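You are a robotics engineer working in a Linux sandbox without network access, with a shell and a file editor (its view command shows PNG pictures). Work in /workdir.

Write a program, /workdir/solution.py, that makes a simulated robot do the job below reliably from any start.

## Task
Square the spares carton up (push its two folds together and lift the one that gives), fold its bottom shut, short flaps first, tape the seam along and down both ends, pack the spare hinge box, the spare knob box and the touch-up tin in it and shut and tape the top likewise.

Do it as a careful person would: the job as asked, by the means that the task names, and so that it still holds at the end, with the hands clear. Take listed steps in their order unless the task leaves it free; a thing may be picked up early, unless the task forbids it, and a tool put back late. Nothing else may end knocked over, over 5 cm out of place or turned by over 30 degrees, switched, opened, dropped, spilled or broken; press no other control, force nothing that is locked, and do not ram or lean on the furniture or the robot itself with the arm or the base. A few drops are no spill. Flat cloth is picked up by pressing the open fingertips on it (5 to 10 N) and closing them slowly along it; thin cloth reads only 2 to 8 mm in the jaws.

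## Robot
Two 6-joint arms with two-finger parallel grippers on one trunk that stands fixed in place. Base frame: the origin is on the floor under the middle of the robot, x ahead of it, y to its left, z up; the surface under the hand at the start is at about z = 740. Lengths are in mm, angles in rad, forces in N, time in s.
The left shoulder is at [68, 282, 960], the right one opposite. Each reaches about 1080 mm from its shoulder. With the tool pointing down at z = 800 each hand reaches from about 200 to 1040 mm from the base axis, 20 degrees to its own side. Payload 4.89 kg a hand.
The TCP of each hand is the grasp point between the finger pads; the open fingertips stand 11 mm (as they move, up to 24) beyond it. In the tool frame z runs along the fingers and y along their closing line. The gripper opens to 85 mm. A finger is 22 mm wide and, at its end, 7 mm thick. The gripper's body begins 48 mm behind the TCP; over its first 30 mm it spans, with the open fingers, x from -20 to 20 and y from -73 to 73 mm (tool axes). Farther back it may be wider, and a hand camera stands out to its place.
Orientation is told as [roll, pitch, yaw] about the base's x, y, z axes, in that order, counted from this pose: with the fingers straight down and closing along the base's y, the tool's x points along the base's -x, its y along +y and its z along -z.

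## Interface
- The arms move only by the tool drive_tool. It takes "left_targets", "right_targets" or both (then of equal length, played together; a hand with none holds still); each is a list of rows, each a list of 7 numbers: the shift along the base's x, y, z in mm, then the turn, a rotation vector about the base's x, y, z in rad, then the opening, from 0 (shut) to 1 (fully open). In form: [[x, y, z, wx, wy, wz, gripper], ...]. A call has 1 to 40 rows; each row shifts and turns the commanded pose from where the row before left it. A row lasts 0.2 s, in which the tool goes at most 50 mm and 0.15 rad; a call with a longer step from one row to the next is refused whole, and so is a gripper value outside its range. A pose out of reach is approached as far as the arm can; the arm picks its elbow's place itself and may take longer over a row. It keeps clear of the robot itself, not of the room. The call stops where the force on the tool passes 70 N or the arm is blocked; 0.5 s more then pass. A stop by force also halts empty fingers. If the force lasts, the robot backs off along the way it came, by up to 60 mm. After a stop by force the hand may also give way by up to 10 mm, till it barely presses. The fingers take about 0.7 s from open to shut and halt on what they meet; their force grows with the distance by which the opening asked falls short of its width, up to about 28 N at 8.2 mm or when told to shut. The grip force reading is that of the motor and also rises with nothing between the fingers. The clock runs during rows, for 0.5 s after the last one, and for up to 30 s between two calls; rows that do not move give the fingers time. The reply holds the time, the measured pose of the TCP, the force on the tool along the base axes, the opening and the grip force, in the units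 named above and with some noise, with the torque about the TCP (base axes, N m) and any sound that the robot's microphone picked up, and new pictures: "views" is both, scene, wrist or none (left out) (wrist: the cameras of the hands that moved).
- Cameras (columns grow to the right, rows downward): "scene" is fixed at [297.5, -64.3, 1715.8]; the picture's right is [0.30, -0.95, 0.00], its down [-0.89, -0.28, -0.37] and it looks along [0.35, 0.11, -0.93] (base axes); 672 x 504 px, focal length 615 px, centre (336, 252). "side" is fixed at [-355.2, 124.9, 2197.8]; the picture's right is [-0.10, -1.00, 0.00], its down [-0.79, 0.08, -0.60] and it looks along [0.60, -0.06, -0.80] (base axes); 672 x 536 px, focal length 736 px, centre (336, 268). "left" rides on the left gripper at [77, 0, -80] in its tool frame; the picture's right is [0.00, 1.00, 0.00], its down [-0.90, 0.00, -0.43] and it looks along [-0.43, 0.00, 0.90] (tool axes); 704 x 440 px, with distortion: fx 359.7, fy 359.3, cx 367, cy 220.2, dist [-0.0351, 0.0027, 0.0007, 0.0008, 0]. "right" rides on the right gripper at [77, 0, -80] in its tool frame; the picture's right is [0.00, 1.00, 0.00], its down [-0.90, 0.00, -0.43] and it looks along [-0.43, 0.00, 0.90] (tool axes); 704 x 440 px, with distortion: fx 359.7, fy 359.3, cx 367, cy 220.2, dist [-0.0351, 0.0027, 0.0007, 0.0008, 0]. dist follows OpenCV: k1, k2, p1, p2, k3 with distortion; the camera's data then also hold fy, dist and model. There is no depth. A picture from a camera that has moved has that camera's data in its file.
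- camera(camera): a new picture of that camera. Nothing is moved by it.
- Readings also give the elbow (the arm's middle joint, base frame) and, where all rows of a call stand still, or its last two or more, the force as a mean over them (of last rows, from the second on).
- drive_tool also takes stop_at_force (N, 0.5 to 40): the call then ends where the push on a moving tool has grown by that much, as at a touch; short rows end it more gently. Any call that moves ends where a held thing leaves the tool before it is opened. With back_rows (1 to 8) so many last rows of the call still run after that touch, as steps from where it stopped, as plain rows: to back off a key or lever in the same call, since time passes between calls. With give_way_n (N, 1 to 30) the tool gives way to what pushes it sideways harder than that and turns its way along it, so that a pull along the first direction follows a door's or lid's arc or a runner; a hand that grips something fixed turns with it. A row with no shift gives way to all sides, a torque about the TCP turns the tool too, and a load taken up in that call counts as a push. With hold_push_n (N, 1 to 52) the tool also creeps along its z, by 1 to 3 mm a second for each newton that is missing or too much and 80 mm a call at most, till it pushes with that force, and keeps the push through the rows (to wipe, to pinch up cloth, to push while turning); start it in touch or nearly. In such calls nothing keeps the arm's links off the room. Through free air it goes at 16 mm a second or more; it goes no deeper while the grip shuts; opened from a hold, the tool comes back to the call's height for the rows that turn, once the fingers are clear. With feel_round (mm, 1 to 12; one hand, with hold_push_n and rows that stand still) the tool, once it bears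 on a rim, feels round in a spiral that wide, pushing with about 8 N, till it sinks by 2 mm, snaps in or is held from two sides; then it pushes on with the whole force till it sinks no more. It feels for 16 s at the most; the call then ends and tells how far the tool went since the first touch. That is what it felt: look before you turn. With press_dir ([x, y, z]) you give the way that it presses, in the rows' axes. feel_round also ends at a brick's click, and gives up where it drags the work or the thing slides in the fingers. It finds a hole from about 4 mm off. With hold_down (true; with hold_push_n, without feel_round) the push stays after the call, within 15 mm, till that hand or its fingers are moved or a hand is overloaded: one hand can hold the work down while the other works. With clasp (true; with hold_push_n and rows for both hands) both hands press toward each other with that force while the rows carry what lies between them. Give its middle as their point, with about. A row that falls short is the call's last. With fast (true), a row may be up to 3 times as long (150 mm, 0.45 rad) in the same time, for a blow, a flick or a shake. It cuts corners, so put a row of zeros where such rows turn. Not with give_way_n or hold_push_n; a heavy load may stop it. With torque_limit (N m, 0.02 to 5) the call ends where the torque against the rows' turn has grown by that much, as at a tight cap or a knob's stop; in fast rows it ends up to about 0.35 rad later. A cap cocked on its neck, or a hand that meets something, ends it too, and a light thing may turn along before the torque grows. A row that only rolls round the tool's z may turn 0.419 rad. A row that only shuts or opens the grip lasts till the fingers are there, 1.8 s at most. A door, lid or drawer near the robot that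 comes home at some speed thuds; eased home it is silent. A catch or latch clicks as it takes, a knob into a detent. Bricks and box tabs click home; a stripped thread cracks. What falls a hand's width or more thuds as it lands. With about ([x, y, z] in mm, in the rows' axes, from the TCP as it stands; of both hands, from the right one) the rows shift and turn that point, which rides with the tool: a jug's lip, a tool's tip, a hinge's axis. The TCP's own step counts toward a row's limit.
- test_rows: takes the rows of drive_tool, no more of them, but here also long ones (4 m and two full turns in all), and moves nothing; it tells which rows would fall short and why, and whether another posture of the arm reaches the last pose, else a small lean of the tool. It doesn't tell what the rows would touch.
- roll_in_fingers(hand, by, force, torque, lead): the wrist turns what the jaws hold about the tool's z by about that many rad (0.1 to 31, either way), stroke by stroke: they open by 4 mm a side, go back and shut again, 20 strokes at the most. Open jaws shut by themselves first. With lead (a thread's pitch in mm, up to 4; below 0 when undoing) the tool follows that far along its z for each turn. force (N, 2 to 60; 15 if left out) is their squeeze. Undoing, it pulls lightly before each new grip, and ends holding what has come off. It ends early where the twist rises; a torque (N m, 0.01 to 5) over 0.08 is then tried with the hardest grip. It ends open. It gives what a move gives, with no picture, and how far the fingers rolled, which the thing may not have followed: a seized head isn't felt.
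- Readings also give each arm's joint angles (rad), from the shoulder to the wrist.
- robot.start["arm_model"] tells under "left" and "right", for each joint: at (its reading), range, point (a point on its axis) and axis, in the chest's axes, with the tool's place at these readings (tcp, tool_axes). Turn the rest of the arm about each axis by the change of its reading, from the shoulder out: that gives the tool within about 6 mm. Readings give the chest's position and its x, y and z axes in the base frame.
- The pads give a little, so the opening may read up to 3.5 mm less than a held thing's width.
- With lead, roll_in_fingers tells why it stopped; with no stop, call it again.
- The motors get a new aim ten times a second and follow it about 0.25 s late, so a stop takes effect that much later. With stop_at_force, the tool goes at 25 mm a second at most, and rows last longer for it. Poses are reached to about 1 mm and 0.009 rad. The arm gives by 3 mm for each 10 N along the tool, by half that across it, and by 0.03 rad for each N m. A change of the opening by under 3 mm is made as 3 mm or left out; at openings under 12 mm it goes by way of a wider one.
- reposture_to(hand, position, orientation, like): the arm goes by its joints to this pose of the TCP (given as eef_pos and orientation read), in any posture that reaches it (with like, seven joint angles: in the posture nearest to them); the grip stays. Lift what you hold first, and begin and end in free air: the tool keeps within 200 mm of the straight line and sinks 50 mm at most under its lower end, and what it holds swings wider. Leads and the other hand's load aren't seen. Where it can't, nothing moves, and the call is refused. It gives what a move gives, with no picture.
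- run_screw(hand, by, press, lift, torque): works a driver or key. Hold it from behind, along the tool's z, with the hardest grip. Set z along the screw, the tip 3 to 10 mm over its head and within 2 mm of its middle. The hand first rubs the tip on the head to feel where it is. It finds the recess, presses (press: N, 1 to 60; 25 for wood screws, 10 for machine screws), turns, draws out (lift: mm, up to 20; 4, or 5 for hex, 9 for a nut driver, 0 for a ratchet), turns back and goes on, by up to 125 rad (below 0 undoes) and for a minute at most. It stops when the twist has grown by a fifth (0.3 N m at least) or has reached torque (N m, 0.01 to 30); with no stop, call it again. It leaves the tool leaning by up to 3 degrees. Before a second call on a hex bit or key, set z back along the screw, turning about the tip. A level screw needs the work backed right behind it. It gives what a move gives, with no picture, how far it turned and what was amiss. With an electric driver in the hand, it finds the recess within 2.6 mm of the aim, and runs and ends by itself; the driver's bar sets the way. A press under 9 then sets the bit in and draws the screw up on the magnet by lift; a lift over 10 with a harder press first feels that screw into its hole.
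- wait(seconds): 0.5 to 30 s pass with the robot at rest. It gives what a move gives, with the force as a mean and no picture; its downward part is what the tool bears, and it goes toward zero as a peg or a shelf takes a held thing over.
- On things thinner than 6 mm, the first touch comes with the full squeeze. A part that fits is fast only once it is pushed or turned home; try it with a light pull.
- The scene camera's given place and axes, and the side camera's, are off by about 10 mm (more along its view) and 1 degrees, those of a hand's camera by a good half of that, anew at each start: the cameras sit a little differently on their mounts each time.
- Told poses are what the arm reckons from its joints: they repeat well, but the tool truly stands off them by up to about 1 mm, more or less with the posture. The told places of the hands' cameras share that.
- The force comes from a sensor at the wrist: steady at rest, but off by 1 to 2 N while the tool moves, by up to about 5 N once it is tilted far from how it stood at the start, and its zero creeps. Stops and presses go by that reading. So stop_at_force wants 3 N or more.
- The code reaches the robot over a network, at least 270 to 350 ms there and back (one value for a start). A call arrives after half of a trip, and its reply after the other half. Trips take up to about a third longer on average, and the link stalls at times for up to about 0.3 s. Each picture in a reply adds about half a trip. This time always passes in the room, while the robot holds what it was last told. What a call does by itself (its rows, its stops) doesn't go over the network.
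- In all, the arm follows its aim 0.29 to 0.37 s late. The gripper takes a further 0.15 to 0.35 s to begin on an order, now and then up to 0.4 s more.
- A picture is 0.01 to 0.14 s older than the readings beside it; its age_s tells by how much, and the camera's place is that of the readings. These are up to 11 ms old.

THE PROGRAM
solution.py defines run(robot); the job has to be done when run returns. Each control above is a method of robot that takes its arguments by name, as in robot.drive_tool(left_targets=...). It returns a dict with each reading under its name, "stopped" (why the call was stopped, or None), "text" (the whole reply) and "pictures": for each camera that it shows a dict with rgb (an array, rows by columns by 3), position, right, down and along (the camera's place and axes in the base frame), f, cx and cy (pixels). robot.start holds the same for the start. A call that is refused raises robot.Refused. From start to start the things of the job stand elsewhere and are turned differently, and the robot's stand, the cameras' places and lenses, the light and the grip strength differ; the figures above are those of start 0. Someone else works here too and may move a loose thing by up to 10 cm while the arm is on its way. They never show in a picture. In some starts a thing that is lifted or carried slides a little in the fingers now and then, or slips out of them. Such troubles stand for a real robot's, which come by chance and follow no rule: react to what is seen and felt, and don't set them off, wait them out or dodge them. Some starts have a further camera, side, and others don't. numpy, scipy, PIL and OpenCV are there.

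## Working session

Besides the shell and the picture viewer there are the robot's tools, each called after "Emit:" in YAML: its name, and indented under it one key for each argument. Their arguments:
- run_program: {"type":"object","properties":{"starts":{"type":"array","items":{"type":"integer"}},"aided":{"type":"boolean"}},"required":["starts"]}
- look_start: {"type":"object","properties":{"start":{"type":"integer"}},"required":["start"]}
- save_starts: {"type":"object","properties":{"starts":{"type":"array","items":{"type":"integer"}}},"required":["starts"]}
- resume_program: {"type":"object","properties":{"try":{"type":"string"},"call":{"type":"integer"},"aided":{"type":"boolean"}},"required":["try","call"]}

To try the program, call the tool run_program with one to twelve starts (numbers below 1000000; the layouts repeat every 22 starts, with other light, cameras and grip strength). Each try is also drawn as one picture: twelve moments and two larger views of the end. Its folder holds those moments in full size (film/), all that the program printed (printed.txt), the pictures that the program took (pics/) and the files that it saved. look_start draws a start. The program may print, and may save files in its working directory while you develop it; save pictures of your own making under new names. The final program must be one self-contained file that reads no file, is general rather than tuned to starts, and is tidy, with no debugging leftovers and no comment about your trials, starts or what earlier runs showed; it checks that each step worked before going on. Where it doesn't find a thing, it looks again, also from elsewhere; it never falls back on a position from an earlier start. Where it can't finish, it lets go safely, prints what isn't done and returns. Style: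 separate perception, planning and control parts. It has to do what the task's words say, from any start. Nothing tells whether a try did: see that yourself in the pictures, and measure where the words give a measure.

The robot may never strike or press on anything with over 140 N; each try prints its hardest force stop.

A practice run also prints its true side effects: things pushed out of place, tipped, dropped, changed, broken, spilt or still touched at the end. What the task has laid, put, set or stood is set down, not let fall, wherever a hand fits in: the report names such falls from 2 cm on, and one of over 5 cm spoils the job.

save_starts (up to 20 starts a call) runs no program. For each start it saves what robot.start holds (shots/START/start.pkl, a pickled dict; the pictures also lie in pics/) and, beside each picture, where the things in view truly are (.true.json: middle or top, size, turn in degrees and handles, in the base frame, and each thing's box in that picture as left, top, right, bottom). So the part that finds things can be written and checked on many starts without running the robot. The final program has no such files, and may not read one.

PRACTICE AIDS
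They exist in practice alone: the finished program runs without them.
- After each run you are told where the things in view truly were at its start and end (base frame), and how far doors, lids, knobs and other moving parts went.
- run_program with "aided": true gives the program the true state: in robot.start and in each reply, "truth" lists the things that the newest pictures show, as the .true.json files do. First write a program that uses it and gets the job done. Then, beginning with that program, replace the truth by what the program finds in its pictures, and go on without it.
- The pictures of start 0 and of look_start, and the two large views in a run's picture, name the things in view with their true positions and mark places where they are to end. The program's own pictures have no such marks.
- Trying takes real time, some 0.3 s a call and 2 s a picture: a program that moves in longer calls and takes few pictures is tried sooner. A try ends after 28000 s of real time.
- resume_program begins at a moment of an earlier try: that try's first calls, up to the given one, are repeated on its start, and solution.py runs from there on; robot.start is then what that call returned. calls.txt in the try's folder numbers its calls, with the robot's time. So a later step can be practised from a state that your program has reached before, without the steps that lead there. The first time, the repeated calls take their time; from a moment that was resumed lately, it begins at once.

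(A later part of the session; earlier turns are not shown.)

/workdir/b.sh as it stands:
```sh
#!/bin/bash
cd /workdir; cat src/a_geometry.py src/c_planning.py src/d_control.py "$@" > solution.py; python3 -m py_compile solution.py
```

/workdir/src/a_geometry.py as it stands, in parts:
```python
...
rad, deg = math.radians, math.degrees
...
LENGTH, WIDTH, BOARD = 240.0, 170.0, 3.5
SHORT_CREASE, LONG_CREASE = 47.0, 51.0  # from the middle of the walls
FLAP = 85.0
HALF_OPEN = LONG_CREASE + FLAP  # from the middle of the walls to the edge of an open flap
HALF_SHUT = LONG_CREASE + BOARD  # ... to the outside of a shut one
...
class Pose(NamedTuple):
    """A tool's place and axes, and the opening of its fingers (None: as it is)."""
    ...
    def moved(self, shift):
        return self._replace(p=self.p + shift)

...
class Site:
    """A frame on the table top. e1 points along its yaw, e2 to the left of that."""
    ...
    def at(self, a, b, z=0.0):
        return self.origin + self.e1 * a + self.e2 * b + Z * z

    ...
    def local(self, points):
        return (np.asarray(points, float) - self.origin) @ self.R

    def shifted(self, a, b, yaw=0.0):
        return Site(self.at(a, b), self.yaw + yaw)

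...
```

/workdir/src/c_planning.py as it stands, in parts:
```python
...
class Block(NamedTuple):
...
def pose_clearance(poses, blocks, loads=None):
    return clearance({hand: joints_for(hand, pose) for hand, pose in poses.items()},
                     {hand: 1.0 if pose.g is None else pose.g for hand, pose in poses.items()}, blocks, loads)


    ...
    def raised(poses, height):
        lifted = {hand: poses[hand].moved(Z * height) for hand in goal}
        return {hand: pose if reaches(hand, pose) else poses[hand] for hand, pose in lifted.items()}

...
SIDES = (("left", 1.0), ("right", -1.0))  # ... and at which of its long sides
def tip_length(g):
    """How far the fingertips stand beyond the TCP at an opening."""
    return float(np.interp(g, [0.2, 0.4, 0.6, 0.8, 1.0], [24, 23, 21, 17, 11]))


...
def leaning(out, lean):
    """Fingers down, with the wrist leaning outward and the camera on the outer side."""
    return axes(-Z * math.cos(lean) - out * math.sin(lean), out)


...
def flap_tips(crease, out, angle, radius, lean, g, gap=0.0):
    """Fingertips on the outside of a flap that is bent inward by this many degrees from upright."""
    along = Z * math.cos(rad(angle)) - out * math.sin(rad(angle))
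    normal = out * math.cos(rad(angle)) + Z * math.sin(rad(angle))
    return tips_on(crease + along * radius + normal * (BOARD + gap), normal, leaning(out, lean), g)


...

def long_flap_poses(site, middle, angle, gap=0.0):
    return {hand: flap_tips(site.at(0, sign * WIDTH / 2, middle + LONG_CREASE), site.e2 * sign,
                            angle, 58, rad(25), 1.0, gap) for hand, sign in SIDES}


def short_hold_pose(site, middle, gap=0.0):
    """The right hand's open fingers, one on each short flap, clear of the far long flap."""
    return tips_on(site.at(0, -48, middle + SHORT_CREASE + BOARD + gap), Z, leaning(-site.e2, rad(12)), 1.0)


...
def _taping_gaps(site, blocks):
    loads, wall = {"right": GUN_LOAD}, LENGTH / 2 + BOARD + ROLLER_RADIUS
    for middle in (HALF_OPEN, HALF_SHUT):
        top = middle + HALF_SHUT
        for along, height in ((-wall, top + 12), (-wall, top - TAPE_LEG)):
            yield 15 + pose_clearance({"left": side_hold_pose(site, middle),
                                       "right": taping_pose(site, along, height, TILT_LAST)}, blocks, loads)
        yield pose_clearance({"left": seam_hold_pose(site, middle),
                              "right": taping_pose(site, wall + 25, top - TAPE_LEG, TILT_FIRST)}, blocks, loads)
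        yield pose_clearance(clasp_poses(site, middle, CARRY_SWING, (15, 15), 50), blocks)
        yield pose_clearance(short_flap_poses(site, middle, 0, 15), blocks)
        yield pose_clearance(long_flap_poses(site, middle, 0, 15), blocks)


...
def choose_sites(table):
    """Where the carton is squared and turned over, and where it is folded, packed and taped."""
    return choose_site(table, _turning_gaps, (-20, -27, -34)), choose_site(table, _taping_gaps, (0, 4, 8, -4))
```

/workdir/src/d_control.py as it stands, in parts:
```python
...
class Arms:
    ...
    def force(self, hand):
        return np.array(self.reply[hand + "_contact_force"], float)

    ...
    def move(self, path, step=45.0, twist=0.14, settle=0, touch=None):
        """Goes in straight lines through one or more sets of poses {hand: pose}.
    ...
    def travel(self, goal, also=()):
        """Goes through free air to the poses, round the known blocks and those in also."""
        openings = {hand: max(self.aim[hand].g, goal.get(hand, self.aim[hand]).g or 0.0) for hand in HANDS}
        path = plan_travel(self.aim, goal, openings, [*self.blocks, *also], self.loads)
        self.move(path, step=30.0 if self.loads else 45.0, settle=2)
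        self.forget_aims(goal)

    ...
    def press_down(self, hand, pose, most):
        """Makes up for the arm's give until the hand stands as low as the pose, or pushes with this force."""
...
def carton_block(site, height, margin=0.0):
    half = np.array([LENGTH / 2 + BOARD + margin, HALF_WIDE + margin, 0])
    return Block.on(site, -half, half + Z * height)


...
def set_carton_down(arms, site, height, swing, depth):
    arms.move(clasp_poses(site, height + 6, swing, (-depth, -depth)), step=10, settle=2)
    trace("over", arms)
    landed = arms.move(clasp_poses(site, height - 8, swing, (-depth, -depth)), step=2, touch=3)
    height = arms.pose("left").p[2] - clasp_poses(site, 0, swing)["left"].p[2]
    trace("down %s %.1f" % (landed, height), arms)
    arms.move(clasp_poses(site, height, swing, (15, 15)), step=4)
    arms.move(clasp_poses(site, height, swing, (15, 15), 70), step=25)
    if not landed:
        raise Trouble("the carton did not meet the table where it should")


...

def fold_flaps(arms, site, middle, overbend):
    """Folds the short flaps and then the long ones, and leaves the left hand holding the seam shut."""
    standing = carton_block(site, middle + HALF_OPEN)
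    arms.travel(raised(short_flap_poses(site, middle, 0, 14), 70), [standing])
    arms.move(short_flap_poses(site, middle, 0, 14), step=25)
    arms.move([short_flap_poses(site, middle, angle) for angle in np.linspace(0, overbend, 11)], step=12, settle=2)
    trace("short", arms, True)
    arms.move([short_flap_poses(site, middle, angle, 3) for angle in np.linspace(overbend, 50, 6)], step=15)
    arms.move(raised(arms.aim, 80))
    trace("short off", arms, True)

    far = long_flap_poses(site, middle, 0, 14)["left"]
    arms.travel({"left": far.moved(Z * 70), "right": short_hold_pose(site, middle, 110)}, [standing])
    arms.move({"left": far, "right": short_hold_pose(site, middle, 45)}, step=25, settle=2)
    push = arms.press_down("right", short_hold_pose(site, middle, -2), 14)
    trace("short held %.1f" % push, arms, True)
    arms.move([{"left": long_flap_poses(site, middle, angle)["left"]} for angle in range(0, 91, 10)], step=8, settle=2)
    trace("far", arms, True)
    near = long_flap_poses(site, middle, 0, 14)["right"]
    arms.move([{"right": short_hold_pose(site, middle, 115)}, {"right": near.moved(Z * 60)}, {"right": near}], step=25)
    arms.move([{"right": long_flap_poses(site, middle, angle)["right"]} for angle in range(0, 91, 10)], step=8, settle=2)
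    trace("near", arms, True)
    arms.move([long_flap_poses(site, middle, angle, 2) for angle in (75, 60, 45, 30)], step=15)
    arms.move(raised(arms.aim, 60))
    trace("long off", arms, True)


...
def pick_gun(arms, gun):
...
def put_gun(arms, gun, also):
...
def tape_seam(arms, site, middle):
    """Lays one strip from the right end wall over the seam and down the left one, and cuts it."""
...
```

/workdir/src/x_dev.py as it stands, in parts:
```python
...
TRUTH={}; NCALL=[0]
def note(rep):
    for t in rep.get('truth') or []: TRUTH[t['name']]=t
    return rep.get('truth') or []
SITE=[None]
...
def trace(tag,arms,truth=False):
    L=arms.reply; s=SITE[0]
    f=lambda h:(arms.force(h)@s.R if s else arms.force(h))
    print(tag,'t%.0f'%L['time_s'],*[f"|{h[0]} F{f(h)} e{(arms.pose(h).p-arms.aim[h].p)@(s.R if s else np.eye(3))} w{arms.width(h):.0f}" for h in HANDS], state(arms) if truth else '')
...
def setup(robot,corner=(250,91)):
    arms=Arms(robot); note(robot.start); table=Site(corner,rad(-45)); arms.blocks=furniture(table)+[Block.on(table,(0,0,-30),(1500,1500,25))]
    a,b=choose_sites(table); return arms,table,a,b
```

Emit:
run_program:
  starts: [0]
  aided: true

```text
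start 0: the program ran to its end; ended at 247 s after 95 calls; force stops 0; side effects: none; picture: runs/027_start0/film.png
truly, at the start (base frame, mm): spares carton middle [661.0, -25.0, 742.0], turned -45.0 degrees; spare hinge box middle [373.0, 82.0, 760.0], turned -129.0 degrees; spares carton inside top [630.0, -56.0, 828.0], turned -45.0 degrees; spare knob box middle [511.0, 282.0, 760.0], turned -81.0 degrees; touch-up tin middle [511.0, 137.0, 761.0], turned 68.0 degrees; spares carton back bottom flap middle [715.0, -211.0, 752.0], turned to 0.0 degrees (shut 90.0, open 0.0); spares carton back wall middle [781.0, -145.0, 752.0], turned to 178.0 degrees (shut 90.0, open 0.0); spares carton front bottom flap middle [595.0, -91.0, 742.0], turned to 0.0 degrees (shut 90.0, open 0.0); spares carton left bottom flap middle [573.0, -64.0, 749.0], turned to 0.0 degrees (shut 90.0, open 0.0); spares carton back top flap middle [848.0, -79.0, 752.0], turned to 0.0 degrees (shut 90.0, open 0.0); spares carton left wall middle [636.0, 0.0, 749.0], turned to 2.0 degrees (shut 90.0, open 0.0); red tape gun middle [976.0, -327.0, 769.0], turned 55.0 degrees; spares carton front top flap middle [727.0, 42.0, 742.0], turned to 0.0 degrees (shut 90.0, open 0.0); spares carton left top flap middle [700.0, 64.0, 749.0], turned to 0.0 degrees (shut 90.0, open 0.0)
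truly, at the end (base frame, mm): spares carton middle [452.0, -149.0, 872.0], turned -37.0 degrees; spare hinge box middle [668.0, 381.0, 760.0], turned 135.0 degrees; spares carton inside top [503.0, -81.0, 919.0], turned -37.0 degrees; spare knob box middle [796.0, 508.0, 760.0], turned -45.0 degrees; touch-up tin middle [731.0, 446.0, 761.0], turned 68.0 degrees; spares carton back bottom flap middle [556.0, -15.0, 971.0], turned to 1.5 degrees (shut 90.0, open 0.0); spares carton front bottom flap middle [453.0, -148.0, 965.0], turned to 5.3 degrees (shut 90.0, open 0.0); spares carton right bottom flap middle [571.0, -131.0, 940.0], turned to 64.8 degrees (shut 90.0, open 0.0); spares carton left bottom flap middle [440.0, -34.0, 932.0], turned to 74.1 degrees (shut 90.0, open 0.0); spares carton back wall middle [559.0, -12.0, 877.0], turned to 91.0 degrees (shut 90.0, open 0.0); spares carton right wall middle [603.0, -154.0, 875.0], turned to 89.0 degrees (shut 90.0, open 0.0); spares carton left wall middle [408.0, -7.0, 874.0], turned to 89.0 degrees (shut 90.0, open 0.0); spares carton back top flap middle [561.0, -9.0, 783.0], turned to -1.0 degrees (shut 90.0, open 0.0); spares carton front top flap middle [455.0, -147.0, 778.0], turned to 0.1 degrees (shut 90.0, open 0.0); spares carton right top flap middle [605.0, -152.0, 785.0], turned to -0.1 degrees (shut 90.0, open 0.0); spares carton left top flap middle [410.0, -5.0, 784.0], turned to 0.3 degrees (shut 90.0, open 0.0)
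truly, parts that move: spares carton back bottom flap turns from 90 (shut) to 0 (open) degrees: 0 at the start, -0.1 to 8.8 on the way, 1.5 at the end; spares carton back wall turns from 90 (shut) to 0 (open) degrees: 178 at the start, 51.8 to 178 on the way, 91 at the end; spares carton front bottom flap turns from 90 (shut) to 0 (open) degrees: 0 at the start, -0.2 to 18.6 on the way, 5.3 at the end; spares carton left bottom flap turns from 90 (shut) to 0 (open) degrees: 0 at the start, 0 to 120 on the way, 74.1 at the end; spares carton back top flap turns from 90 (shut) to 0 (open) degrees: 0 at the start, -9.2 to 0.5 on the way, -1 at the end; spares carton left wall turns from 90 (shut) to 0 (open) degrees: 2 at the start, 2 to 128.2 on the way, 89 at the end; spares carton front top flap turns from 90 (shut) to 0 (open) degrees: 0 at the start, 0 to 9.7 on the way, 0.1 at the end; spares carton left top flap turns from 90 (shut) to 0 (open) degrees: 0 at the start, 0 to 0.3 on the way, 0.3 at the end
   4.2] e[-5.1  0.3 -0.1] w34 |r F[17.9  0.5 -0.5] e[5.6 0.3 0.9] w34 
squeeze t128 |l F[-23.   -0.9   4.8] e[-6.1  0.4 -0.1] w34 |r F[20.7  0.5 -0.3] e[6.9 0.1 1.4] w34 
squeeze t130 |l F[-26.2  -0.5   5.3] e[-7.2  0.6 -0.4] w34 |r F[24.4 -0.2  0.5] e[7.6 0.5 1.8] w34 
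squeeze t132 |l F[-26.   -0.4   5.3] e[-7.1  0.5 -0.4] w34 |r F[23.3  0.2  0.4] e[7.2 0.5 1.6] w34 
100 t140 |l F[-2.3  0.3 -0.7] e[ 0.2 -0.4  0.5] w34 |r F[ 3.3 -0.3  3.1] e[-0.1  0.8  1.4] w34 c[-0.4  2.1  8. ] y0 t3 lw=102
130 t148 |l F[ 0.3  0.1 -0.3] e[ 1.   0.2 -0.2] w34 |r F[ 0.9 -0.1  1.6] e[-0.3  0.7  0.9] w34 c[-8.   2.3  2. ] y0 t0 lw=128
sq t154 |l F[ 0.7 -0.1  0.1] e[ 1.2  0.1 -0. ] w34 |r F[-0.1  0.3  0.1] e[-0.2  0.5  0.8] w34 c[-8.   2.3  2. ] y0 t0 lw=66
clasp 4 t169 |l F[-11.2  -1.1   2.7] e[-3.3 -0.6  0.7] w69 |r F[10.2  1.2  4.2] e[ 3.8 -0.2  0.5] w69 
over t175 |l F[-10.4   1.1   0.9] e[-2.9 -0.9  0.6] w68 |r F[9.5 1.3 0.3] e[ 4.5  0.3 -0.1] w68 
down True 141.1 t177 |l F[-3.8  1.2  0.5] e[0. 0. 0.] w68 |r F[2.7 1.5 0.1] e[0. 0. 0.] w68 
stood t180 |l F[1.4 1.6 0.1] e[1.8 0.4 0.5] w68 |r F[-1.6  1.2 -0.4] e[-1.3 -0.2  0.7] w68 c[ -0.2 -89.6 136. ] y1 t90 lw=87
clasp 3 t192 |l F[-8.6  3.6  1.1] e[-2.3  1.  -0.2] w68 |r F[ 8.7 -4.2  0.9] e[ 2.5 -1.9  0.3] w68 
over t197 |l F[-11.   -0.8   0.7] e[-2.4 -1.1 -0.4] w68 |r F[10.3  0.9  0.4] e[ 3.  -0.7  0.3] w68 
down True 135.8 t199 |l F[-4.9 -1.   2.9] e[0. 0. 0.] w68 |r F[3.2 0.9 0.4] e[0. 0. 0.] w68 
carried t202 |l F[-0.7 -0.5  1.2] e[ 1.8  0.8 -0.4] w68 |r F[-0.5  0.6  0.3] e[-0.9  0.2  1.3] w68 c[  0.6 -90.8 136. ] y2 t90 lw=88
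short t211 |l F[0.8 0.6 4.2] e[ 1.  -0.1  1.8] w51 |r F[-0.2  0.7  3.9] e[ 0.  -0.3  2. ] w51 c[ -0.8 -90.6 136. ] y2 t90 lbf=120 lw=88 rbf=120
short off t216 |l F[-0.1 -0.6  0.5] e[0.2 0.5 0.2] w51 |r F[ 0.2  0.7 -0.1] e[ 0.  -0.9  0.4] w51 c[ -0.8 -90.6 136. ] y2 t90 lbf=65 lw=88 rbf=65
short held 2.1 t225 |l F[-0.2  0.9  0.6] e[-0.2 -0.7  0.2] w85 |r F[-0.2 -0.2  3.2] e[0.2 0.5 0.5] w85 c[ -6.4 -89.8 136. ] y2 t90 lbf=90 lw=88 rbf=90
far t231 |l F[-0.1 10.4  8.5] e[0.6 3.  4. ] w87 |r F[ 0.2 -5.7  4.7] e[ 0.1 -0.3  1.2] w85 c[  -8.6 -161.6  135. ] y0 t90 bbf=9 btf=-9 fbf=19 ftf=10 lbf=88 lw=88 rbf=88
near t242 |l F[0.4 1.7 0.7] e[-0.1  0.2  0.2] w85 |r F[1.2 0.2 3.6] e[ 0.1 -0.7  0.3] w85 c[ -10.  -166.4  132. ] y0 t88 fbf=5 lbf=85 lw=89 rbf=84
long off t246 |l F[0.1 0.1 0.4] e[-0.3 -0.3  0.2] w85 |r F[0.1 0.1 0.7] e[-0.  -0.7 -0.3] w85 c[ -10.8 -167.   132. ] y0 t88 fbf=5 lbf=74 lw=89 rbf=65
```

```bash
cd /workdir
python3 - <<'EOF'
s=open('src/c_planning.py').read()
a=s.index("def long_flap_poses"); b=s.index("def short_hold_pose")
s=s[:a]+'''def long_flap_pose(site, middle, side, angle, gap=0.0):
    """Fingertips on the top edge of the far (side 1) or near (side -1) long flap, bent by this many degrees."""
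    out = site.e2 * side
    along = Z * math.cos(rad(angle)) - out * math.sin(rad(angle))
    normal = out * math.cos(rad(angle)) + Z * math.sin(rad(angle))
    edge = site.at(0, side * WIDTH / 2, middle + LONG_CREASE) + along * (FLAP + gap) + normal * BOARD
    R = leaning(out, rad(np.interp(angle, [0, 90], [8, 24])))
    return Pose(edge - R[:, 2] * tip_length(1.0), R, 1.0)


'''+s[b:]
s=s.replace("        yield pose_clearance(long_flap_poses(site, middle, 0, 15), blocks)\n","""        for angle in (0, 90):
            yield pose_clearance({"left": long_flap_pose(site, middle, 1, angle)}, blocks)
""")
s=s.replace("leaning(-site.e2, rad(12))","leaning(-site.e2, rad(14))")
open('src/c_planning.py','w').write(s)
s=open('src/d_control.py').read()
a=s.index("    far = long_flap_poses"); b=s.index("# =====",a)
s=s[:a]+'''    fold_long_flaps(arms, site, middle)


def fold_long_flap(arms, site, middle, hand, side):
    """Leans on the flap's edge, so that the carton can't slide, and draws it over."""
    arms.move({hand: long_flap_pose(site, middle, side, 0, 8)}, step=25, settle=3)
    free = arms.force(hand)
    for depth in np.arange(1.0, 9.0, 1.5):
        arms.move({hand: long_flap_pose(site, middle, side, 0, -depth)}, step=3, settle=2)
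        if arms.force(hand)[2] - free[2] > 8:
            break
    trace("edge %g" % depth, arms, True)
    for angles in ((5, 10, 15), (22, 30), (40, 50), (60, 70, 80, 90)):
        arms.move([{hand: long_flap_pose(site, middle, side, angle, -np.interp(angle, [20, 70], [depth, 0]))}
                   for angle in angles], step=6, settle=2)
        trace("long %g" % angles[-1], arms, True)


def fold_long_flaps(arms, site, middle):
    standing = carton_block(site, middle + HALF_OPEN)
    arms.travel({"left": long_flap_pose(site, middle, 1, 0, 50), "right": short_hold_pose(site, middle, 110)}, [standing])
    arms.move({"right": short_hold_pose(site, middle, 45)}, step=25, settle=2)
    push = arms.press_down("right", short_hold_pose(site, middle, -2), 14)
    trace("short held %.1f" % push, arms, True)
    fold_long_flap(arms, site, middle, "left", 1)
    arms.move({"right": short_hold_pose(site, middle, 115)}, step=25)
    arms.move([{"left": long_flap_pose(site, middle, 1, angle, -6).moved(Z * 6)} for angle in (75, 60, 45)]
              + [{"left": long_flap_pose(site, middle, 1, 20, 60)}], step=15)
    trace("far off", arms, True)
    arms.move({"right": long_flap_pose(site, middle, -1, 0, 40)}, step=25)
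    fold_long_flap(arms, site, middle, "right", -1)
    arms.move([{"right": long_flap_pose(site, middle, -1, angle, -6).moved(Z * 6)} for angle in (75, 60, 45)]
              + [{"right": long_flap_pose(site, middle, -1, 20, 60)}], step=15)
    trace("near off", arms, True)


'''+s[b:]
s=s.replace("(-depth, -depth)), step=2, touch=3)","(-depth, -depth)), step=2, touch=5)")
open('src/d_control.py','w').write(s)
EOF
cat > dev/f2.py <<'EOF'
def run(robot):
    arms,table,A,B=setup(robot); SITE[0]=B
    fold_long_flaps(arms,B,HALF_OPEN)
EOF
./b.sh src/x_dev.py dev/f2.py; tail -32 runs/027_start0/calls.txt | cut -c1-100
```

```text
64 180.7 s camera
65 184.5 s drive_tool
66 186.7 s drive_tool
67 187.8 s drive_tool
68 189.9 s drive_tool
69 191.5 s drive_tool
70 195.2 s drive_tool
71 196.8 s drive_tool
72 198.6 s drive_tool
73 200.3 s drive_tool
74 202.0 s drive_tool
75 202.3 s camera
76 205.3 s drive_tool
77 206.9 s drive_tool
78 211.1 s drive_tool
79 211.4 s camera
80 214.2 s drive_tool
81 215.6 s drive_tool
82 215.9 s camera
83 220.7 s drive_tool
84 222.7 s drive_tool
85 225.3 s drive_tool
86 225.6 s camera
87 231.2 s drive_tool
88 231.5 s camera
89 233.1 s drive_tool
90 236.1 s drive_tool
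91 241.5 s drive_tool
92 241.8 s camera
93 244.6 s drive_tool
94 246.0 s drive_tool
95 246.3 s camera
```

Emit:
resume_program:
  try: "027_start0"
  call: 81
  aided: true

```text
start 0: the program crashed; ended at 243 s after 15 calls; force stops 0; side effects: spares carton back bottom is still touched; picture: runs/028_start0/film.png
truly, at the start (base frame, mm): spares carton middle [661.0, -25.0, 742.0], turned -45.0 degrees; spare hinge box middle [373.0, 82.0, 760.0], turned -129.0 degrees; spares carton inside top [630.0, -56.0, 828.0], turned -45.0 degrees; spare knob box middle [511.0, 282.0, 760.0], turned -81.0 degrees; touch-up tin middle [511.0, 137.0, 761.0], turned 68.0 degrees; spares carton back bottom flap middle [715.0, -211.0, 752.0], turned to 0.0 degrees (shut 90.0, open 0.0); spares carton back wall middle [781.0, -145.0, 752.0], turned to 178.0 degrees (shut 90.0, open 0.0); spares carton front bottom flap middle [595.0, -91.0, 742.0], turned to 0.0 degrees (shut 90.0, open 0.0); spares carton left bottom flap middle [573.0, -64.0, 749.0], turned to 0.0 degrees (shut 90.0, open 0.0); spares carton back top flap middle [848.0, -79.0, 752.0], turned to 0.0 degrees (shut 90.0, open 0.0); spares carton left wall middle [636.0, 0.0, 749.0], turned to 2.0 degrees (shut 90.0, open 0.0); red tape gun middle [976.0, -327.0, 769.0], turned 55.0 degrees; spares carton front top flap middle [727.0, 42.0, 742.0], turned to 0.0 degrees (shut 90.0, open 0.0); spares carton left top flap middle [700.0, 64.0, 749.0], turned to 0.0 degrees (shut 90.0, open 0.0)
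truly, at the end (base frame, mm): spares carton middle [482.0, -126.0, 873.0], turned -35.0 degrees; spare hinge box middle [668.0, 381.0, 760.0], turned 135.0 degrees; spares carton inside top [532.0, -55.0, 917.0], turned -35.0 degrees; spare knob box middle [796.0, 508.0, 760.0], turned -45.0 degrees; touch-up tin middle [731.0, 446.0, 761.0], turned 68.0 degrees; spares carton right bottom flap middle [600.0, -101.0, 922.0], turned to 87.0 degrees (shut 90.0, open 0.0); spares carton back bottom flap middle [582.0, 6.0, 966.0], turned to 10.5 degrees (shut 90.0, open 0.0); spares carton right wall middle [634.0, -126.0, 873.0], turned to 87.9 degrees (shut 90.0, open 0.0); spares carton front bottom flap middle [482.0, -127.0, 966.0], turned to -0.7 degrees (shut 90.0, open 0.0); spares carton back wall middle [586.0, 13.0, 873.0], turned to 92.1 degrees (shut 90.0, open 0.0); spares carton left bottom flap middle [466.0, -11.0, 937.0], turned to 65.6 degrees (shut 90.0, open 0.0); spares carton right top flap middle [634.0, -126.0, 783.0], turned to -0.1 degrees (shut 90.0, open 0.0); spares carton front top flap middle [490.0, -115.0, 781.0], turned to 18.6 degrees (shut 90.0, open 0.0); spares carton left wall middle [434.0, 13.0, 873.0], turned to 87.9 degrees (shut 90.0, open 0.0); spares carton back top flap middle [594.0, 24.0, 781.0], turned to -18.5 degrees (shut 90.0, open 0.0); spares carton left top flap middle [434.0, 13.0, 783.0], turned to 0.0 degrees (shut 90.0, open 0.0)
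truly, parts that move: spares carton back bottom flap turns from 90 (shut) to 0 (open) degrees: 0 at the start, -0.4 to 10.5 on the way, 10.5 at the end; spares carton back wall turns from 90 (shut) to 0 (open) degrees: 178 at the start, 51.8 to 178 on the way, 92.1 at the end; spares carton front bottom flap turns from 90 (shut) to 0 (open) degrees: 0 at the start, -0.7 to 0 on the way, -0.7 at the end; spares carton left bottom flap turns from 90 (shut) to 0 (open) degrees: 0 at the start, 0 to 120 on the way, 65.6 at the end; spares carton back top flap turns from 90 (shut) to 0 (open) degrees: 0 at the start, -18.5 to 0.5 on the way, -18.5 at the end; spares carton left wall turns from 90 (shut) to 0 (open) degrees: 2 at the start, 2 to 128.2 on the way, 87.9 at the end; spares carton front top flap turns from 90 (shut) to 0 (open) degrees: 0 at the start, 0 to 18.6 on the way, 18.6 at the end; spares carton left top flap turns from 90 (shut) to 0 (open) degrees: 0 at the start, 0 to 0 on the way, 0 at the end
short held 5.4 t227 |l F[-0.3  0.   0.7] e[-0.1 -0.1  0.1] w85 |r F[0.9 0.1 6.1] e[0.9 0.  3.3] w86 c[-54.3 -86.2 136. ] y6 t90 lbf=65 lw=88 rbf=85
edge 4 t234 |l F[ 0.3 -0.2  9.6] e[ 0.6 -0.1  4.9] w86 |r F[0.4 0.5 5.8] e[0.6 0.  3. ] w86 c[-54.3 -86.2 136. ] y6 t90 lbf=65 lw=88 rbf=86
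long 15 t238 |l F[ 0.9  4.9 11.1] e[1.2 2.1 6. ] w86 |r F[ 0.7 -2.7  5.3] e[ 0.5 -0.8  2.9] w86 c[-53.2 -90.5 136. ] y6 t90 bbf=10 btf=-2 ftf=3 lbf=65 lw=88 rbf=87
long 30 t240 |l F[ 2.7  6.2 18.9] e[ 2.1  2.6 10.5] w86 |r F[-0.3 -1.   2.8] e[-0.4 -0.4  1.4] w85 c[ -51.7 -109.1  134. ] y6 t90 bbf=10 btf=-14 ftf=16 lbf=65 lw=88 rbf=87
Traceback (most recent call last):
  File "solution.py", line 953, in run
    fold_long_flaps(arms,B,HALF_OPEN)
    ~~~~~~~~~~~~~~~^^^^^^^^^^^^^^^^^^
  File "solution.py", line 780, in fold_long_flaps
    fold_long_flap(arms, site, middle, "left", 1)
    ~~~~~~~~~~~~~~^^^^^^^^^^^^^^^^^^^^^^^^^^^^^^^
  File "solution.py", line 769, in fold_long_flap
    arms.move([{hand: long_flap_pose(site, middle, side, angle, -np.interp(angle, [20, 70], [depth, 0]))}
    ~~~~~~~~~^^^^^^^^^^^^^^^^^^^^^^^^^^^^^^^^^^^^^^^^^^^^^^^^^^^^^^^^^^^^^^^^^^^^^^^^^^^^^^^^^^^^^^^^^^^^
  File "solution.py", line 605, in move
    raise Trouble(f"the {hand} hand fell short")
<run_path>.Trouble: the left hand fell short
```

View /workdir/runs/028_start0/film.png

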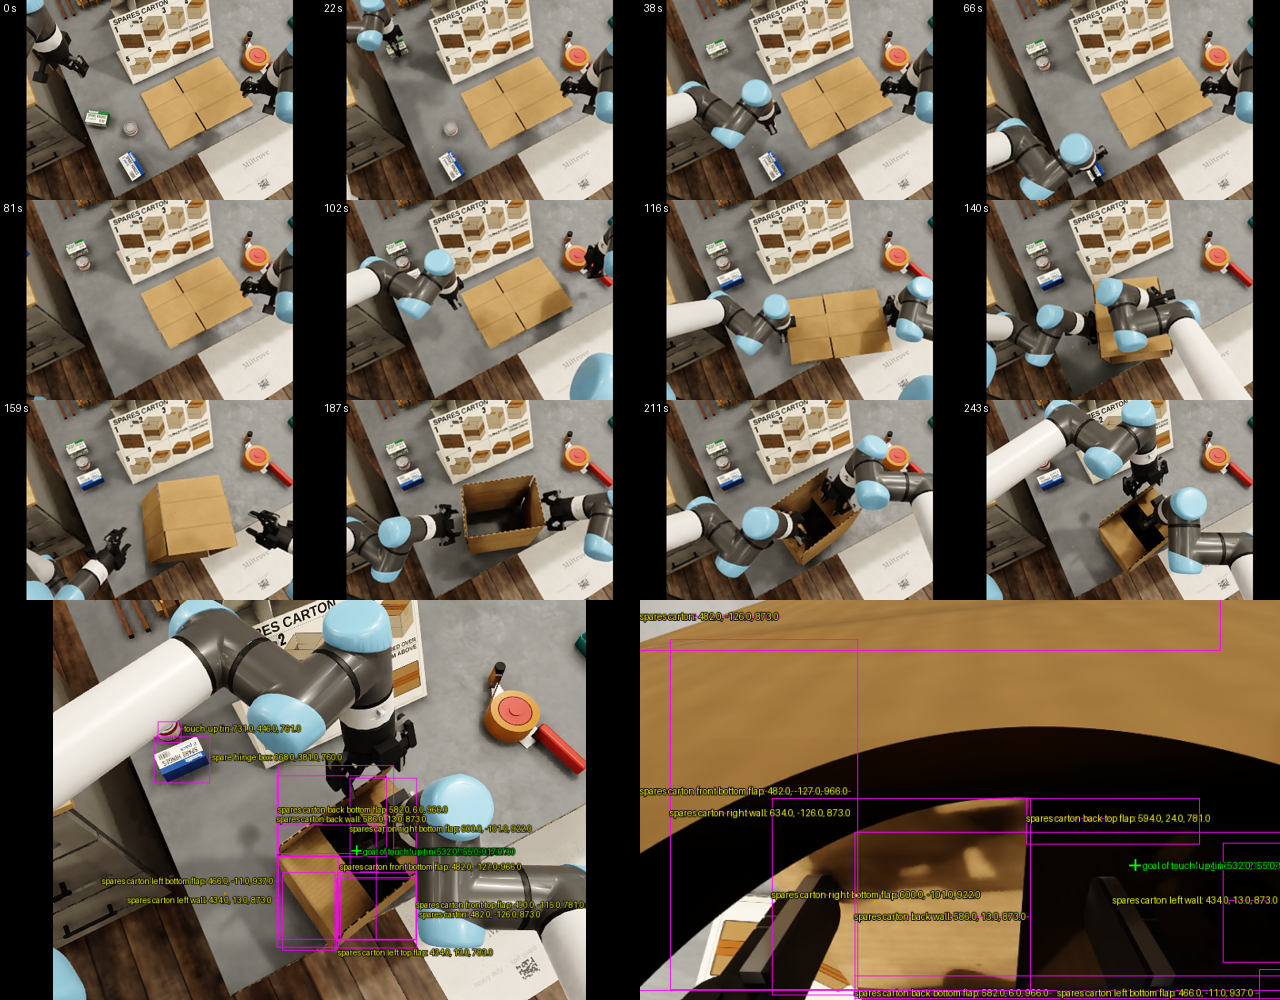

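```bash
cd /workdir; head -1 runs/027_start0/printed.txt; python3 - <<'EOF'
for f in 'a_geometry c_planning'.split(): exec(open(f'/workdir/src/{f}.py').read())
a,b=choose_sites(Site((250,91),rad(-45))); print(b.origin,deg(b.yaw))
EOF
python3 - <<'EOF'
s=open('/workdir/src/c_planning.py').read()
s=s.replace('''def long_flap_pose(site''','''def long_flap_poses(site, middle, angle, gap=0.0):
    """Both hands on the faces of the long flaps, in line with each other."""
    return {hand: flap_tips(site.at(0, sign * WIDTH / 2, middle + LONG_CREASE), site.e2 * sign,
                            angle, 58, rad(25), 1.0, gap) for hand, sign in SIDES}


def flap_edge_pose(site''')
s=s.replace("long_flap_pose(","flap_edge_pose(")
s=s.replace("""        for angle in (0, 90):
            yield pose_clearance({"left": flap_edge_pose(site, middle, 1, angle)}, blocks)
""","""    yield pose_clearance(long_flap_poses(site, HALF_OPEN, 0, 15), blocks)
    yield pose_clearance({"left": flap_edge_pose(site, HALF_SHUT, 1, 90)}, blocks)
""")
open('/workdir/src/c_planning.py','w').write(s)
s=open('/workdir/src/d_control.py').read()
s=s.replace("long_flap_pose(","flap_edge_pose(")
s=s.replace('''def fold_flaps(arms, site, middle, overbend):
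    """Folds the short flaps and then the long ones, and leaves the left hand holding the seam shut."""''','''def fold_short_flaps(arms, site, middle, overbend):
    """Bends both short flaps in by this many degrees; they spring back by about two fifths of it."""''')
s=s.replace('''
    fold_long_flaps(arms, site, middle)

''','''

def fold_long_flaps_together(arms, site, middle):
    """Folds both long flaps at once, so that their pushes cancel. The short ones must lie flat by themselves."""
    arms.travel(raised(long_flap_poses(site, middle, 0, 14), 70), [carton_block(site, middle + HALF_OPEN)])
    arms.move(long_flap_poses(site, middle, 0, 14), step=25)
    arms.move([long_flap_poses(site, middle, angle) for angle in range(0, 91, 10)], step=8, settle=2)
    trace("long", arms, True)
    arms.move([long_flap_poses(site, middle, angle, 2) for angle in (75, 60, 45, 30)], step=15)
    arms.move(raised(arms.aim, 60))
    trace("long off", arms, True)

''')
s=s.replace("def fold_long_flaps(arms","def fold_long_flaps_in_turn(arms")
open('/workdir/src/d_control.py','w').write(s)
s=open('/workdir/src/x_dev.py').read()
s=s.replace("a,b=choose_sites(table); return","a,b=choose_sites(table)\n    if PIN: a,b=[Site(p[:2],rad(p[2])) for p in PIN]\n    return")
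s+="PIN=None\n"
open('/workdir/src/x_dev.py','w').write(s)
EOF
```

```text
[575.3 -36.3 740. ] -65.0 [561.1 -22.1 740. ] -37.0
[603.55339059 -64.56349186 740.        ] -41.0
```

```bash
cd /workdir; cat > dev/f3.py <<'EOF'
PIN=[(575.3,-36.3,-65),(561.1,-22.1,-37)]
def run(robot):
    arms,table,A,B=setup(robot); SITE[0]=B
    fold_short_flaps(arms,B,HALF_OPEN,168); fold_long_flaps_together(arms,B,HALF_OPEN)
    t=TRUTH['spares carton']; C=Site(t['centre'],rad(t['yaw'])).shifted(0,86.75); print('carton',B.local(C.origin),deg(C.yaw-B.yaw)); SITE[0]=C
    gun=Site((976,-327),rad(55))
    arms.blocks.append(carton_block(C,HALF_OPEN*2-30)); pick_gun(arms,gun); arms.blocks.pop()
    tape_seam(arms,C,HALF_OPEN)
    put_gun(arms,gun,[carton_block(C,200)])
    print([t['name'] for t in note(robot.camera(camera='scene'))])
EOF
./b.sh src/x_dev.py dev/f3.py
```

```text
(no output)
```

Emit:
resume_program:
  try: "027_start0"
  call: 74
  aided: true

```text
start 0: the program crashed; ended at 318 s after 44 calls; force stops 0; side effects: sp gun is still touched; picture: runs/029_start0/film.png
truly, at the start (base frame, mm): spares carton middle [661.0, -25.0, 742.0], turned -45.0 degrees; spare hinge box middle [373.0, 82.0, 760.0], turned -129.0 degrees; spares carton inside top [630.0, -56.0, 828.0], turned -45.0 degrees; spare knob box middle [511.0, 282.0, 760.0], turned -81.0 degrees; touch-up tin middle [511.0, 137.0, 761.0], turned 68.0 degrees; spares carton back bottom flap middle [715.0, -211.0, 752.0], turned to 0.0 degrees (shut 90.0, open 0.0); spares carton back wall middle [781.0, -145.0, 752.0], turned to 178.0 degrees (shut 90.0, open 0.0); spares carton front bottom flap middle [595.0, -91.0, 742.0], turned to 0.0 degrees (shut 90.0, open 0.0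); spares carton left bottom flap middle [573.0, -64.0, 749.0], turned to 0.0 degrees (shut 90.0, open 0.0); spares carton back top flap middle [848.0, -79.0, 752.0], turned to 0.0 degrees (shut 90.0, open 0.0); spares carton left wall middle [636.0, 0.0, 749.0], turned to 2.0 degrees (shut 90.0, open 0.0); red tape gun middle [976.0, -327.0, 769.0], turned 55.0 degrees; spares carton front top flap middle [727.0, 42.0, 742.0], turned to 0.0 degrees (shut 90.0, open 0.0); spares carton left top flap middle [700.0, 64.0, 749.0], turned to 0.0 degrees (shut 90.0, open 0.0)
truly, at the end (base frame, mm): spares carton middle [456.0, -52.0, 876.0], turned -36.0 degrees; spare hinge box middle [668.0, 381.0, 760.0], turned 135.0 degrees; spares carton inside top [507.0, 19.0, 921.0], turned -36.0 degrees; spare knob box middle [796.0, 508.0, 760.0], turned -45.0 degrees; touch-up tin middle [731.0, 446.0, 761.0], turned 68.0 degrees; spares carton front bottom flap middle [481.0, -17.0, 928.0], turned to 88.5 degrees (shut 90.0, open 0.0); spares carton back bottom flap middle [533.0, 54.0, 928.0], turned to 88.9 degrees (shut 90.0, open 0.0); red tape gun middle [693.0, -122.0, 1043.0], turned 144.0 degrees; spares carton left bottom flap middle [444.0, 65.0, 923.0], turned to 90.5 degrees (shut 90.0, open 0.0); spares carton right bottom flap middle [571.0, -28.0, 923.0], turned to 90.1 degrees (shut 90.0, open 0.0); spares carton back wall middle [558.0, 89.0, 876.0], turned to 90.1 degrees (shut 90.0, open 0.0); spares carton left wall middle [409.0, 90.0, 876.0], turned to 89.9 degrees (shut 90.0, open 0.0); spares carton right wall middle [606.0, -53.0, 876.0], turned to 89.9 degrees (shut 90.0, open 0.0); spares carton front top flap middle [456.0, -51.0, 783.0],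 turned to 0.7 degrees (shut 90.0, open 0.0); spares carton back top flap middle [558.0, 88.0, 783.0], turned to 0.8 degrees (shut 90.0, open 0.0); spares carton left top flap middle [409.0, 90.0, 787.0], turned to -0.0 degrees (shut 90.0, open 0.0)
truly, parts that move: spares carton back bottom flap turns from 90 (shut) to 0 (open) degrees: 0 at the start, 0 to 88.9 on the way, 88.9 at the end; spares carton back wall turns from 90 (shut) to 0 (open) degrees: 178 at the start, 51.8 to 178 on the way, 90.1 at the end; spares carton front bottom flap turns from 90 (shut) to 0 (open) degrees: 0 at the start, 0 to 88.5 on the way, 88.5 at the end; spares carton left bottom flap turns from 90 (shut) to 0 (open) degrees: 0 at the start, 0 to 164.1 on the way, 90.5 at the end; spares carton back top flap turns from 90 (shut) to 0 (open) degrees: 0 at the start, 0 to 0.9 on the way, 0.8 at the end; spares carton left wall turns from 90 (shut) to 0 (open) degrees: 2 at the start, 2 to 128.2 on the way, 89.9 at the end; spares carton front top flap turns from 90 (shut) to 0 (open) degrees: 0 at the start, 0 to 0.9 on the way, 0.7 at the end; spares carton left top flap turns from 90 (shut) to 0 (open) degrees: 0 at the start, 0 to 0 on the way, -0 at the end
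short t213 |l F[ 3.  -0.1  1.4] e[ 0.5 -0.7  0.1] w51 |r F[-2.8  0.5  0.9] e[0.1 0.2 0.3] w51 c[  0.7 -90.8 136. ] y2 t90 lbf=164 lw=88 rbf=163
short off t218 |l F[-0.4 -0.6  0.8] e[ 0.7  0.  -0.4] w51 |r F[ 0.2  0.6 -0.4] e[-0.1  0.1 -0.6] w51 c[  0.7 -90.8 136. ] y2 t90 lbf=91 lw=88 rbf=90
long t230 |l F[-0.   3.7  5.3] e[0.1 1.2 2.2] w86 |r F[ 1.2 -3.7  5.9] e[-0.5 -0.6  2.3] w85 c[ -0.1 -86.4 136. ] y0 t90 bbf=86 fbf=86 lbf=91 lw=88
long off t235 |l F[ 0.4  0.3 -0.2] e[-0.5  0.2 -0.1] w85 |r F[ 0.1 -0.2  0.6] e[-0.4 -0.2 -0. ] w85 c[ -0.9 -87.  136. ] y0 t90 bbf=45 fbf=45 lbf=91 lw=88 rbf=90
carton [-0.9 -0.2  0. ] 0.0
gun t250 |l F[0.1 0.4 0.7] e[-0.3  0.1 -0.3] w85 |r F[ 0.4 -1.4  3.6] e[-0.6  1.   0.3] w23 
seam held 10.1 t288 |l F[ 1.6 -0.4 11.7] e[ 0.7 -0.3  4.1] w69 |r F[-0.3 -0.1 -2.4] e[-0.2 -0.4  0.6] w23 c[  0.  -86.8 136. ] y0 t90 bbf=87 fbf=87 lbf=91 lw=88 rbf=90
   felt 0.6 None
   felt 1.0 None
   felt 2.7 None
   felt 2.8 None
   felt 3.7 None
wall 134.1 t297 |l F[ 0.9 -0.5 10.5] e[ 0.6 -0.2  3.6] w69 |r F[ 3.2  0.1 -2.4] e[ 0.4 -0.4  0.1] w23 c[  0.8 -86.1 136. ] y0 t90 bbf=87 fbf=87 lbf=91 lw=88 rbf=90
   felt 2.5 None
   felt 4.4 rip
   felt 3.4 None
   felt 4.3 rip
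   felt 3.8 None
   felt 3.8 None
top 196.9 t316 |l F[-3.6  0.4  7.8] e[-1.1 -0.1  2.8] w69 |r F[8.7 0.1 2.8] e[ 2.2 -2.2  2.3] w23 c[-56.4 -86.7 136. ] y1 t90 bbf=89 fbf=88 lbf=90 lw=90 rbf=90
Traceback (most recent call last):
  File "solution.py", line 976, in run
    tape_seam(arms,C,HALF_OPEN)
    ~~~~~~~~~^^^^^^^^^^^^^^^^^^
  File "solution.py", line 903, in tape_seam
    arms.shift("left", Z * 30, step=10)
    ~~~~~~~~~~^^^^^^^^^^^^^^^^^^^^^^^^^
  File "solution.py", line 615, in shift
    return self.move({hand: self.aim[hand].moved(by)}, **how)
           ~~~~~~~~~^^^^^^^^^^^^^^^^^^^^^^^^^^^^^^^^^^^^^^^^^
  File "solution.py", line 604, in move
    raise Slipped("a held thing left the fingers")
<run_path>.Slipped: a held thing left the fingers
```

```bash
cd /workdir; cat runs/029_start0/printed.txt | cut -c1-220
```

```text
short t213 |l F[ 3.  -0.1  1.4] e[ 0.5 -0.7  0.1] w51 |r F[-2.8  0.5  0.9] e[0.1 0.2 0.3] w51 c[  0.7 -90.8 136. ] y2 t90 lbf=164 lw=88 rbf=163
short off t218 |l F[-0.4 -0.6  0.8] e[ 0.7  0.  -0.4] w51 |r F[ 0.2  0.6 -0.4] e[-0.1  0.1 -0.6] w51 c[  0.7 -90.8 136. ] y2 t90 lbf=91 lw=88 rbf=90
long t230 |l F[-0.   3.7  5.3] e[0.1 1.2 2.2] w86 |r F[ 1.2 -3.7  5.9] e[-0.5 -0.6  2.3] w85 c[ -0.1 -86.4 136. ] y0 t90 bbf=86 fbf=86 lbf=91 lw=88
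long off t235 |l F[ 0.4  0.3 -0.2] e[-0.5  0.2 -0.1] w85 |r F[ 0.1 -0.2  0.6] e[-0.4 -0.2 -0. ] w85 c[ -0.9 -87.  136. ] y0 t90 bbf=45 fbf=45 lbf=91 lw=88 rbf=90
carton [-0.9 -0.2  0. ] 0.0
gun t250 |l F[0.1 0.4 0.7] e[-0.3  0.1 -0.3] w85 |r F[ 0.4 -1.4  3.6] e[-0.6  1.   0.3] w23 
seam held 10.1 t288 |l F[ 1.6 -0.4 11.7] e[ 0.7 -0.3  4.1] w69 |r F[-0.3 -0.1 -2.4] e[-0.2 -0.4  0.6] w23 c[  0.  -86.8 136. ] y0 t90 bbf=87 fbf=87 lbf=91 lw=88 rbf=90
   felt 0.6 None
   felt 1.0 None
   felt 2.7 None
   felt 2.8 None
   felt 3.7 None
wall 134.1 t297 |l F[ 0.9 -0.5 10.5] e[ 0.6 -0.2  3.6] w69 |r F[ 3.2  0.1 -2.4] e[ 0.4 -0.4  0.1] w23 c[  0.8 -86.1 136. ] y0 t90 bbf=87 fbf=87 lbf=91 lw=88 rbf=90
   felt 2.5 None
   felt 4.4 rip
   felt 3.4 None
   felt 4.3 rip
   felt 3.8 None
   felt 3.8 None
top 196.9 t316 |l F[-3.6  0.4  7.8] e[-1.1 -0.1  2.8] w69 |r F[8.7 0.1 2.8] e[ 2.2 -2.2  2.3] w23 c[-56.4 -86.7 136. ] y1 t90 bbf=89 fbf=88 lbf=90 lw=90 rbf=90
Traceback (most recent call last):
  File "solution.py", line 976, in run
    tape_seam(arms,C,HALF_OPEN)
    ~~~~~~~~~^^^^^^^^^^^^^^^^^^
  File "solution.py", line 903, in tape_seam
    arms.shift("left", Z * 30, step=10)
    ~~~~~~~~~~^^^^^^^^^^^^^^^^^^^^^^^^^
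  File "solution.py", line 615, in shift
    return self.move({hand: self.aim[hand].moved(by)}, **how)
           ~~~~~~~~~^^^^^^^^^^^^^^^^^^^^^^^^^^^^^^^^^^^^^^^^^
  File "solution.py", line 604, in move
    raise Slipped("a held thing left the fingers")
<run_path>.Slipped: a held thing left the fingers
```

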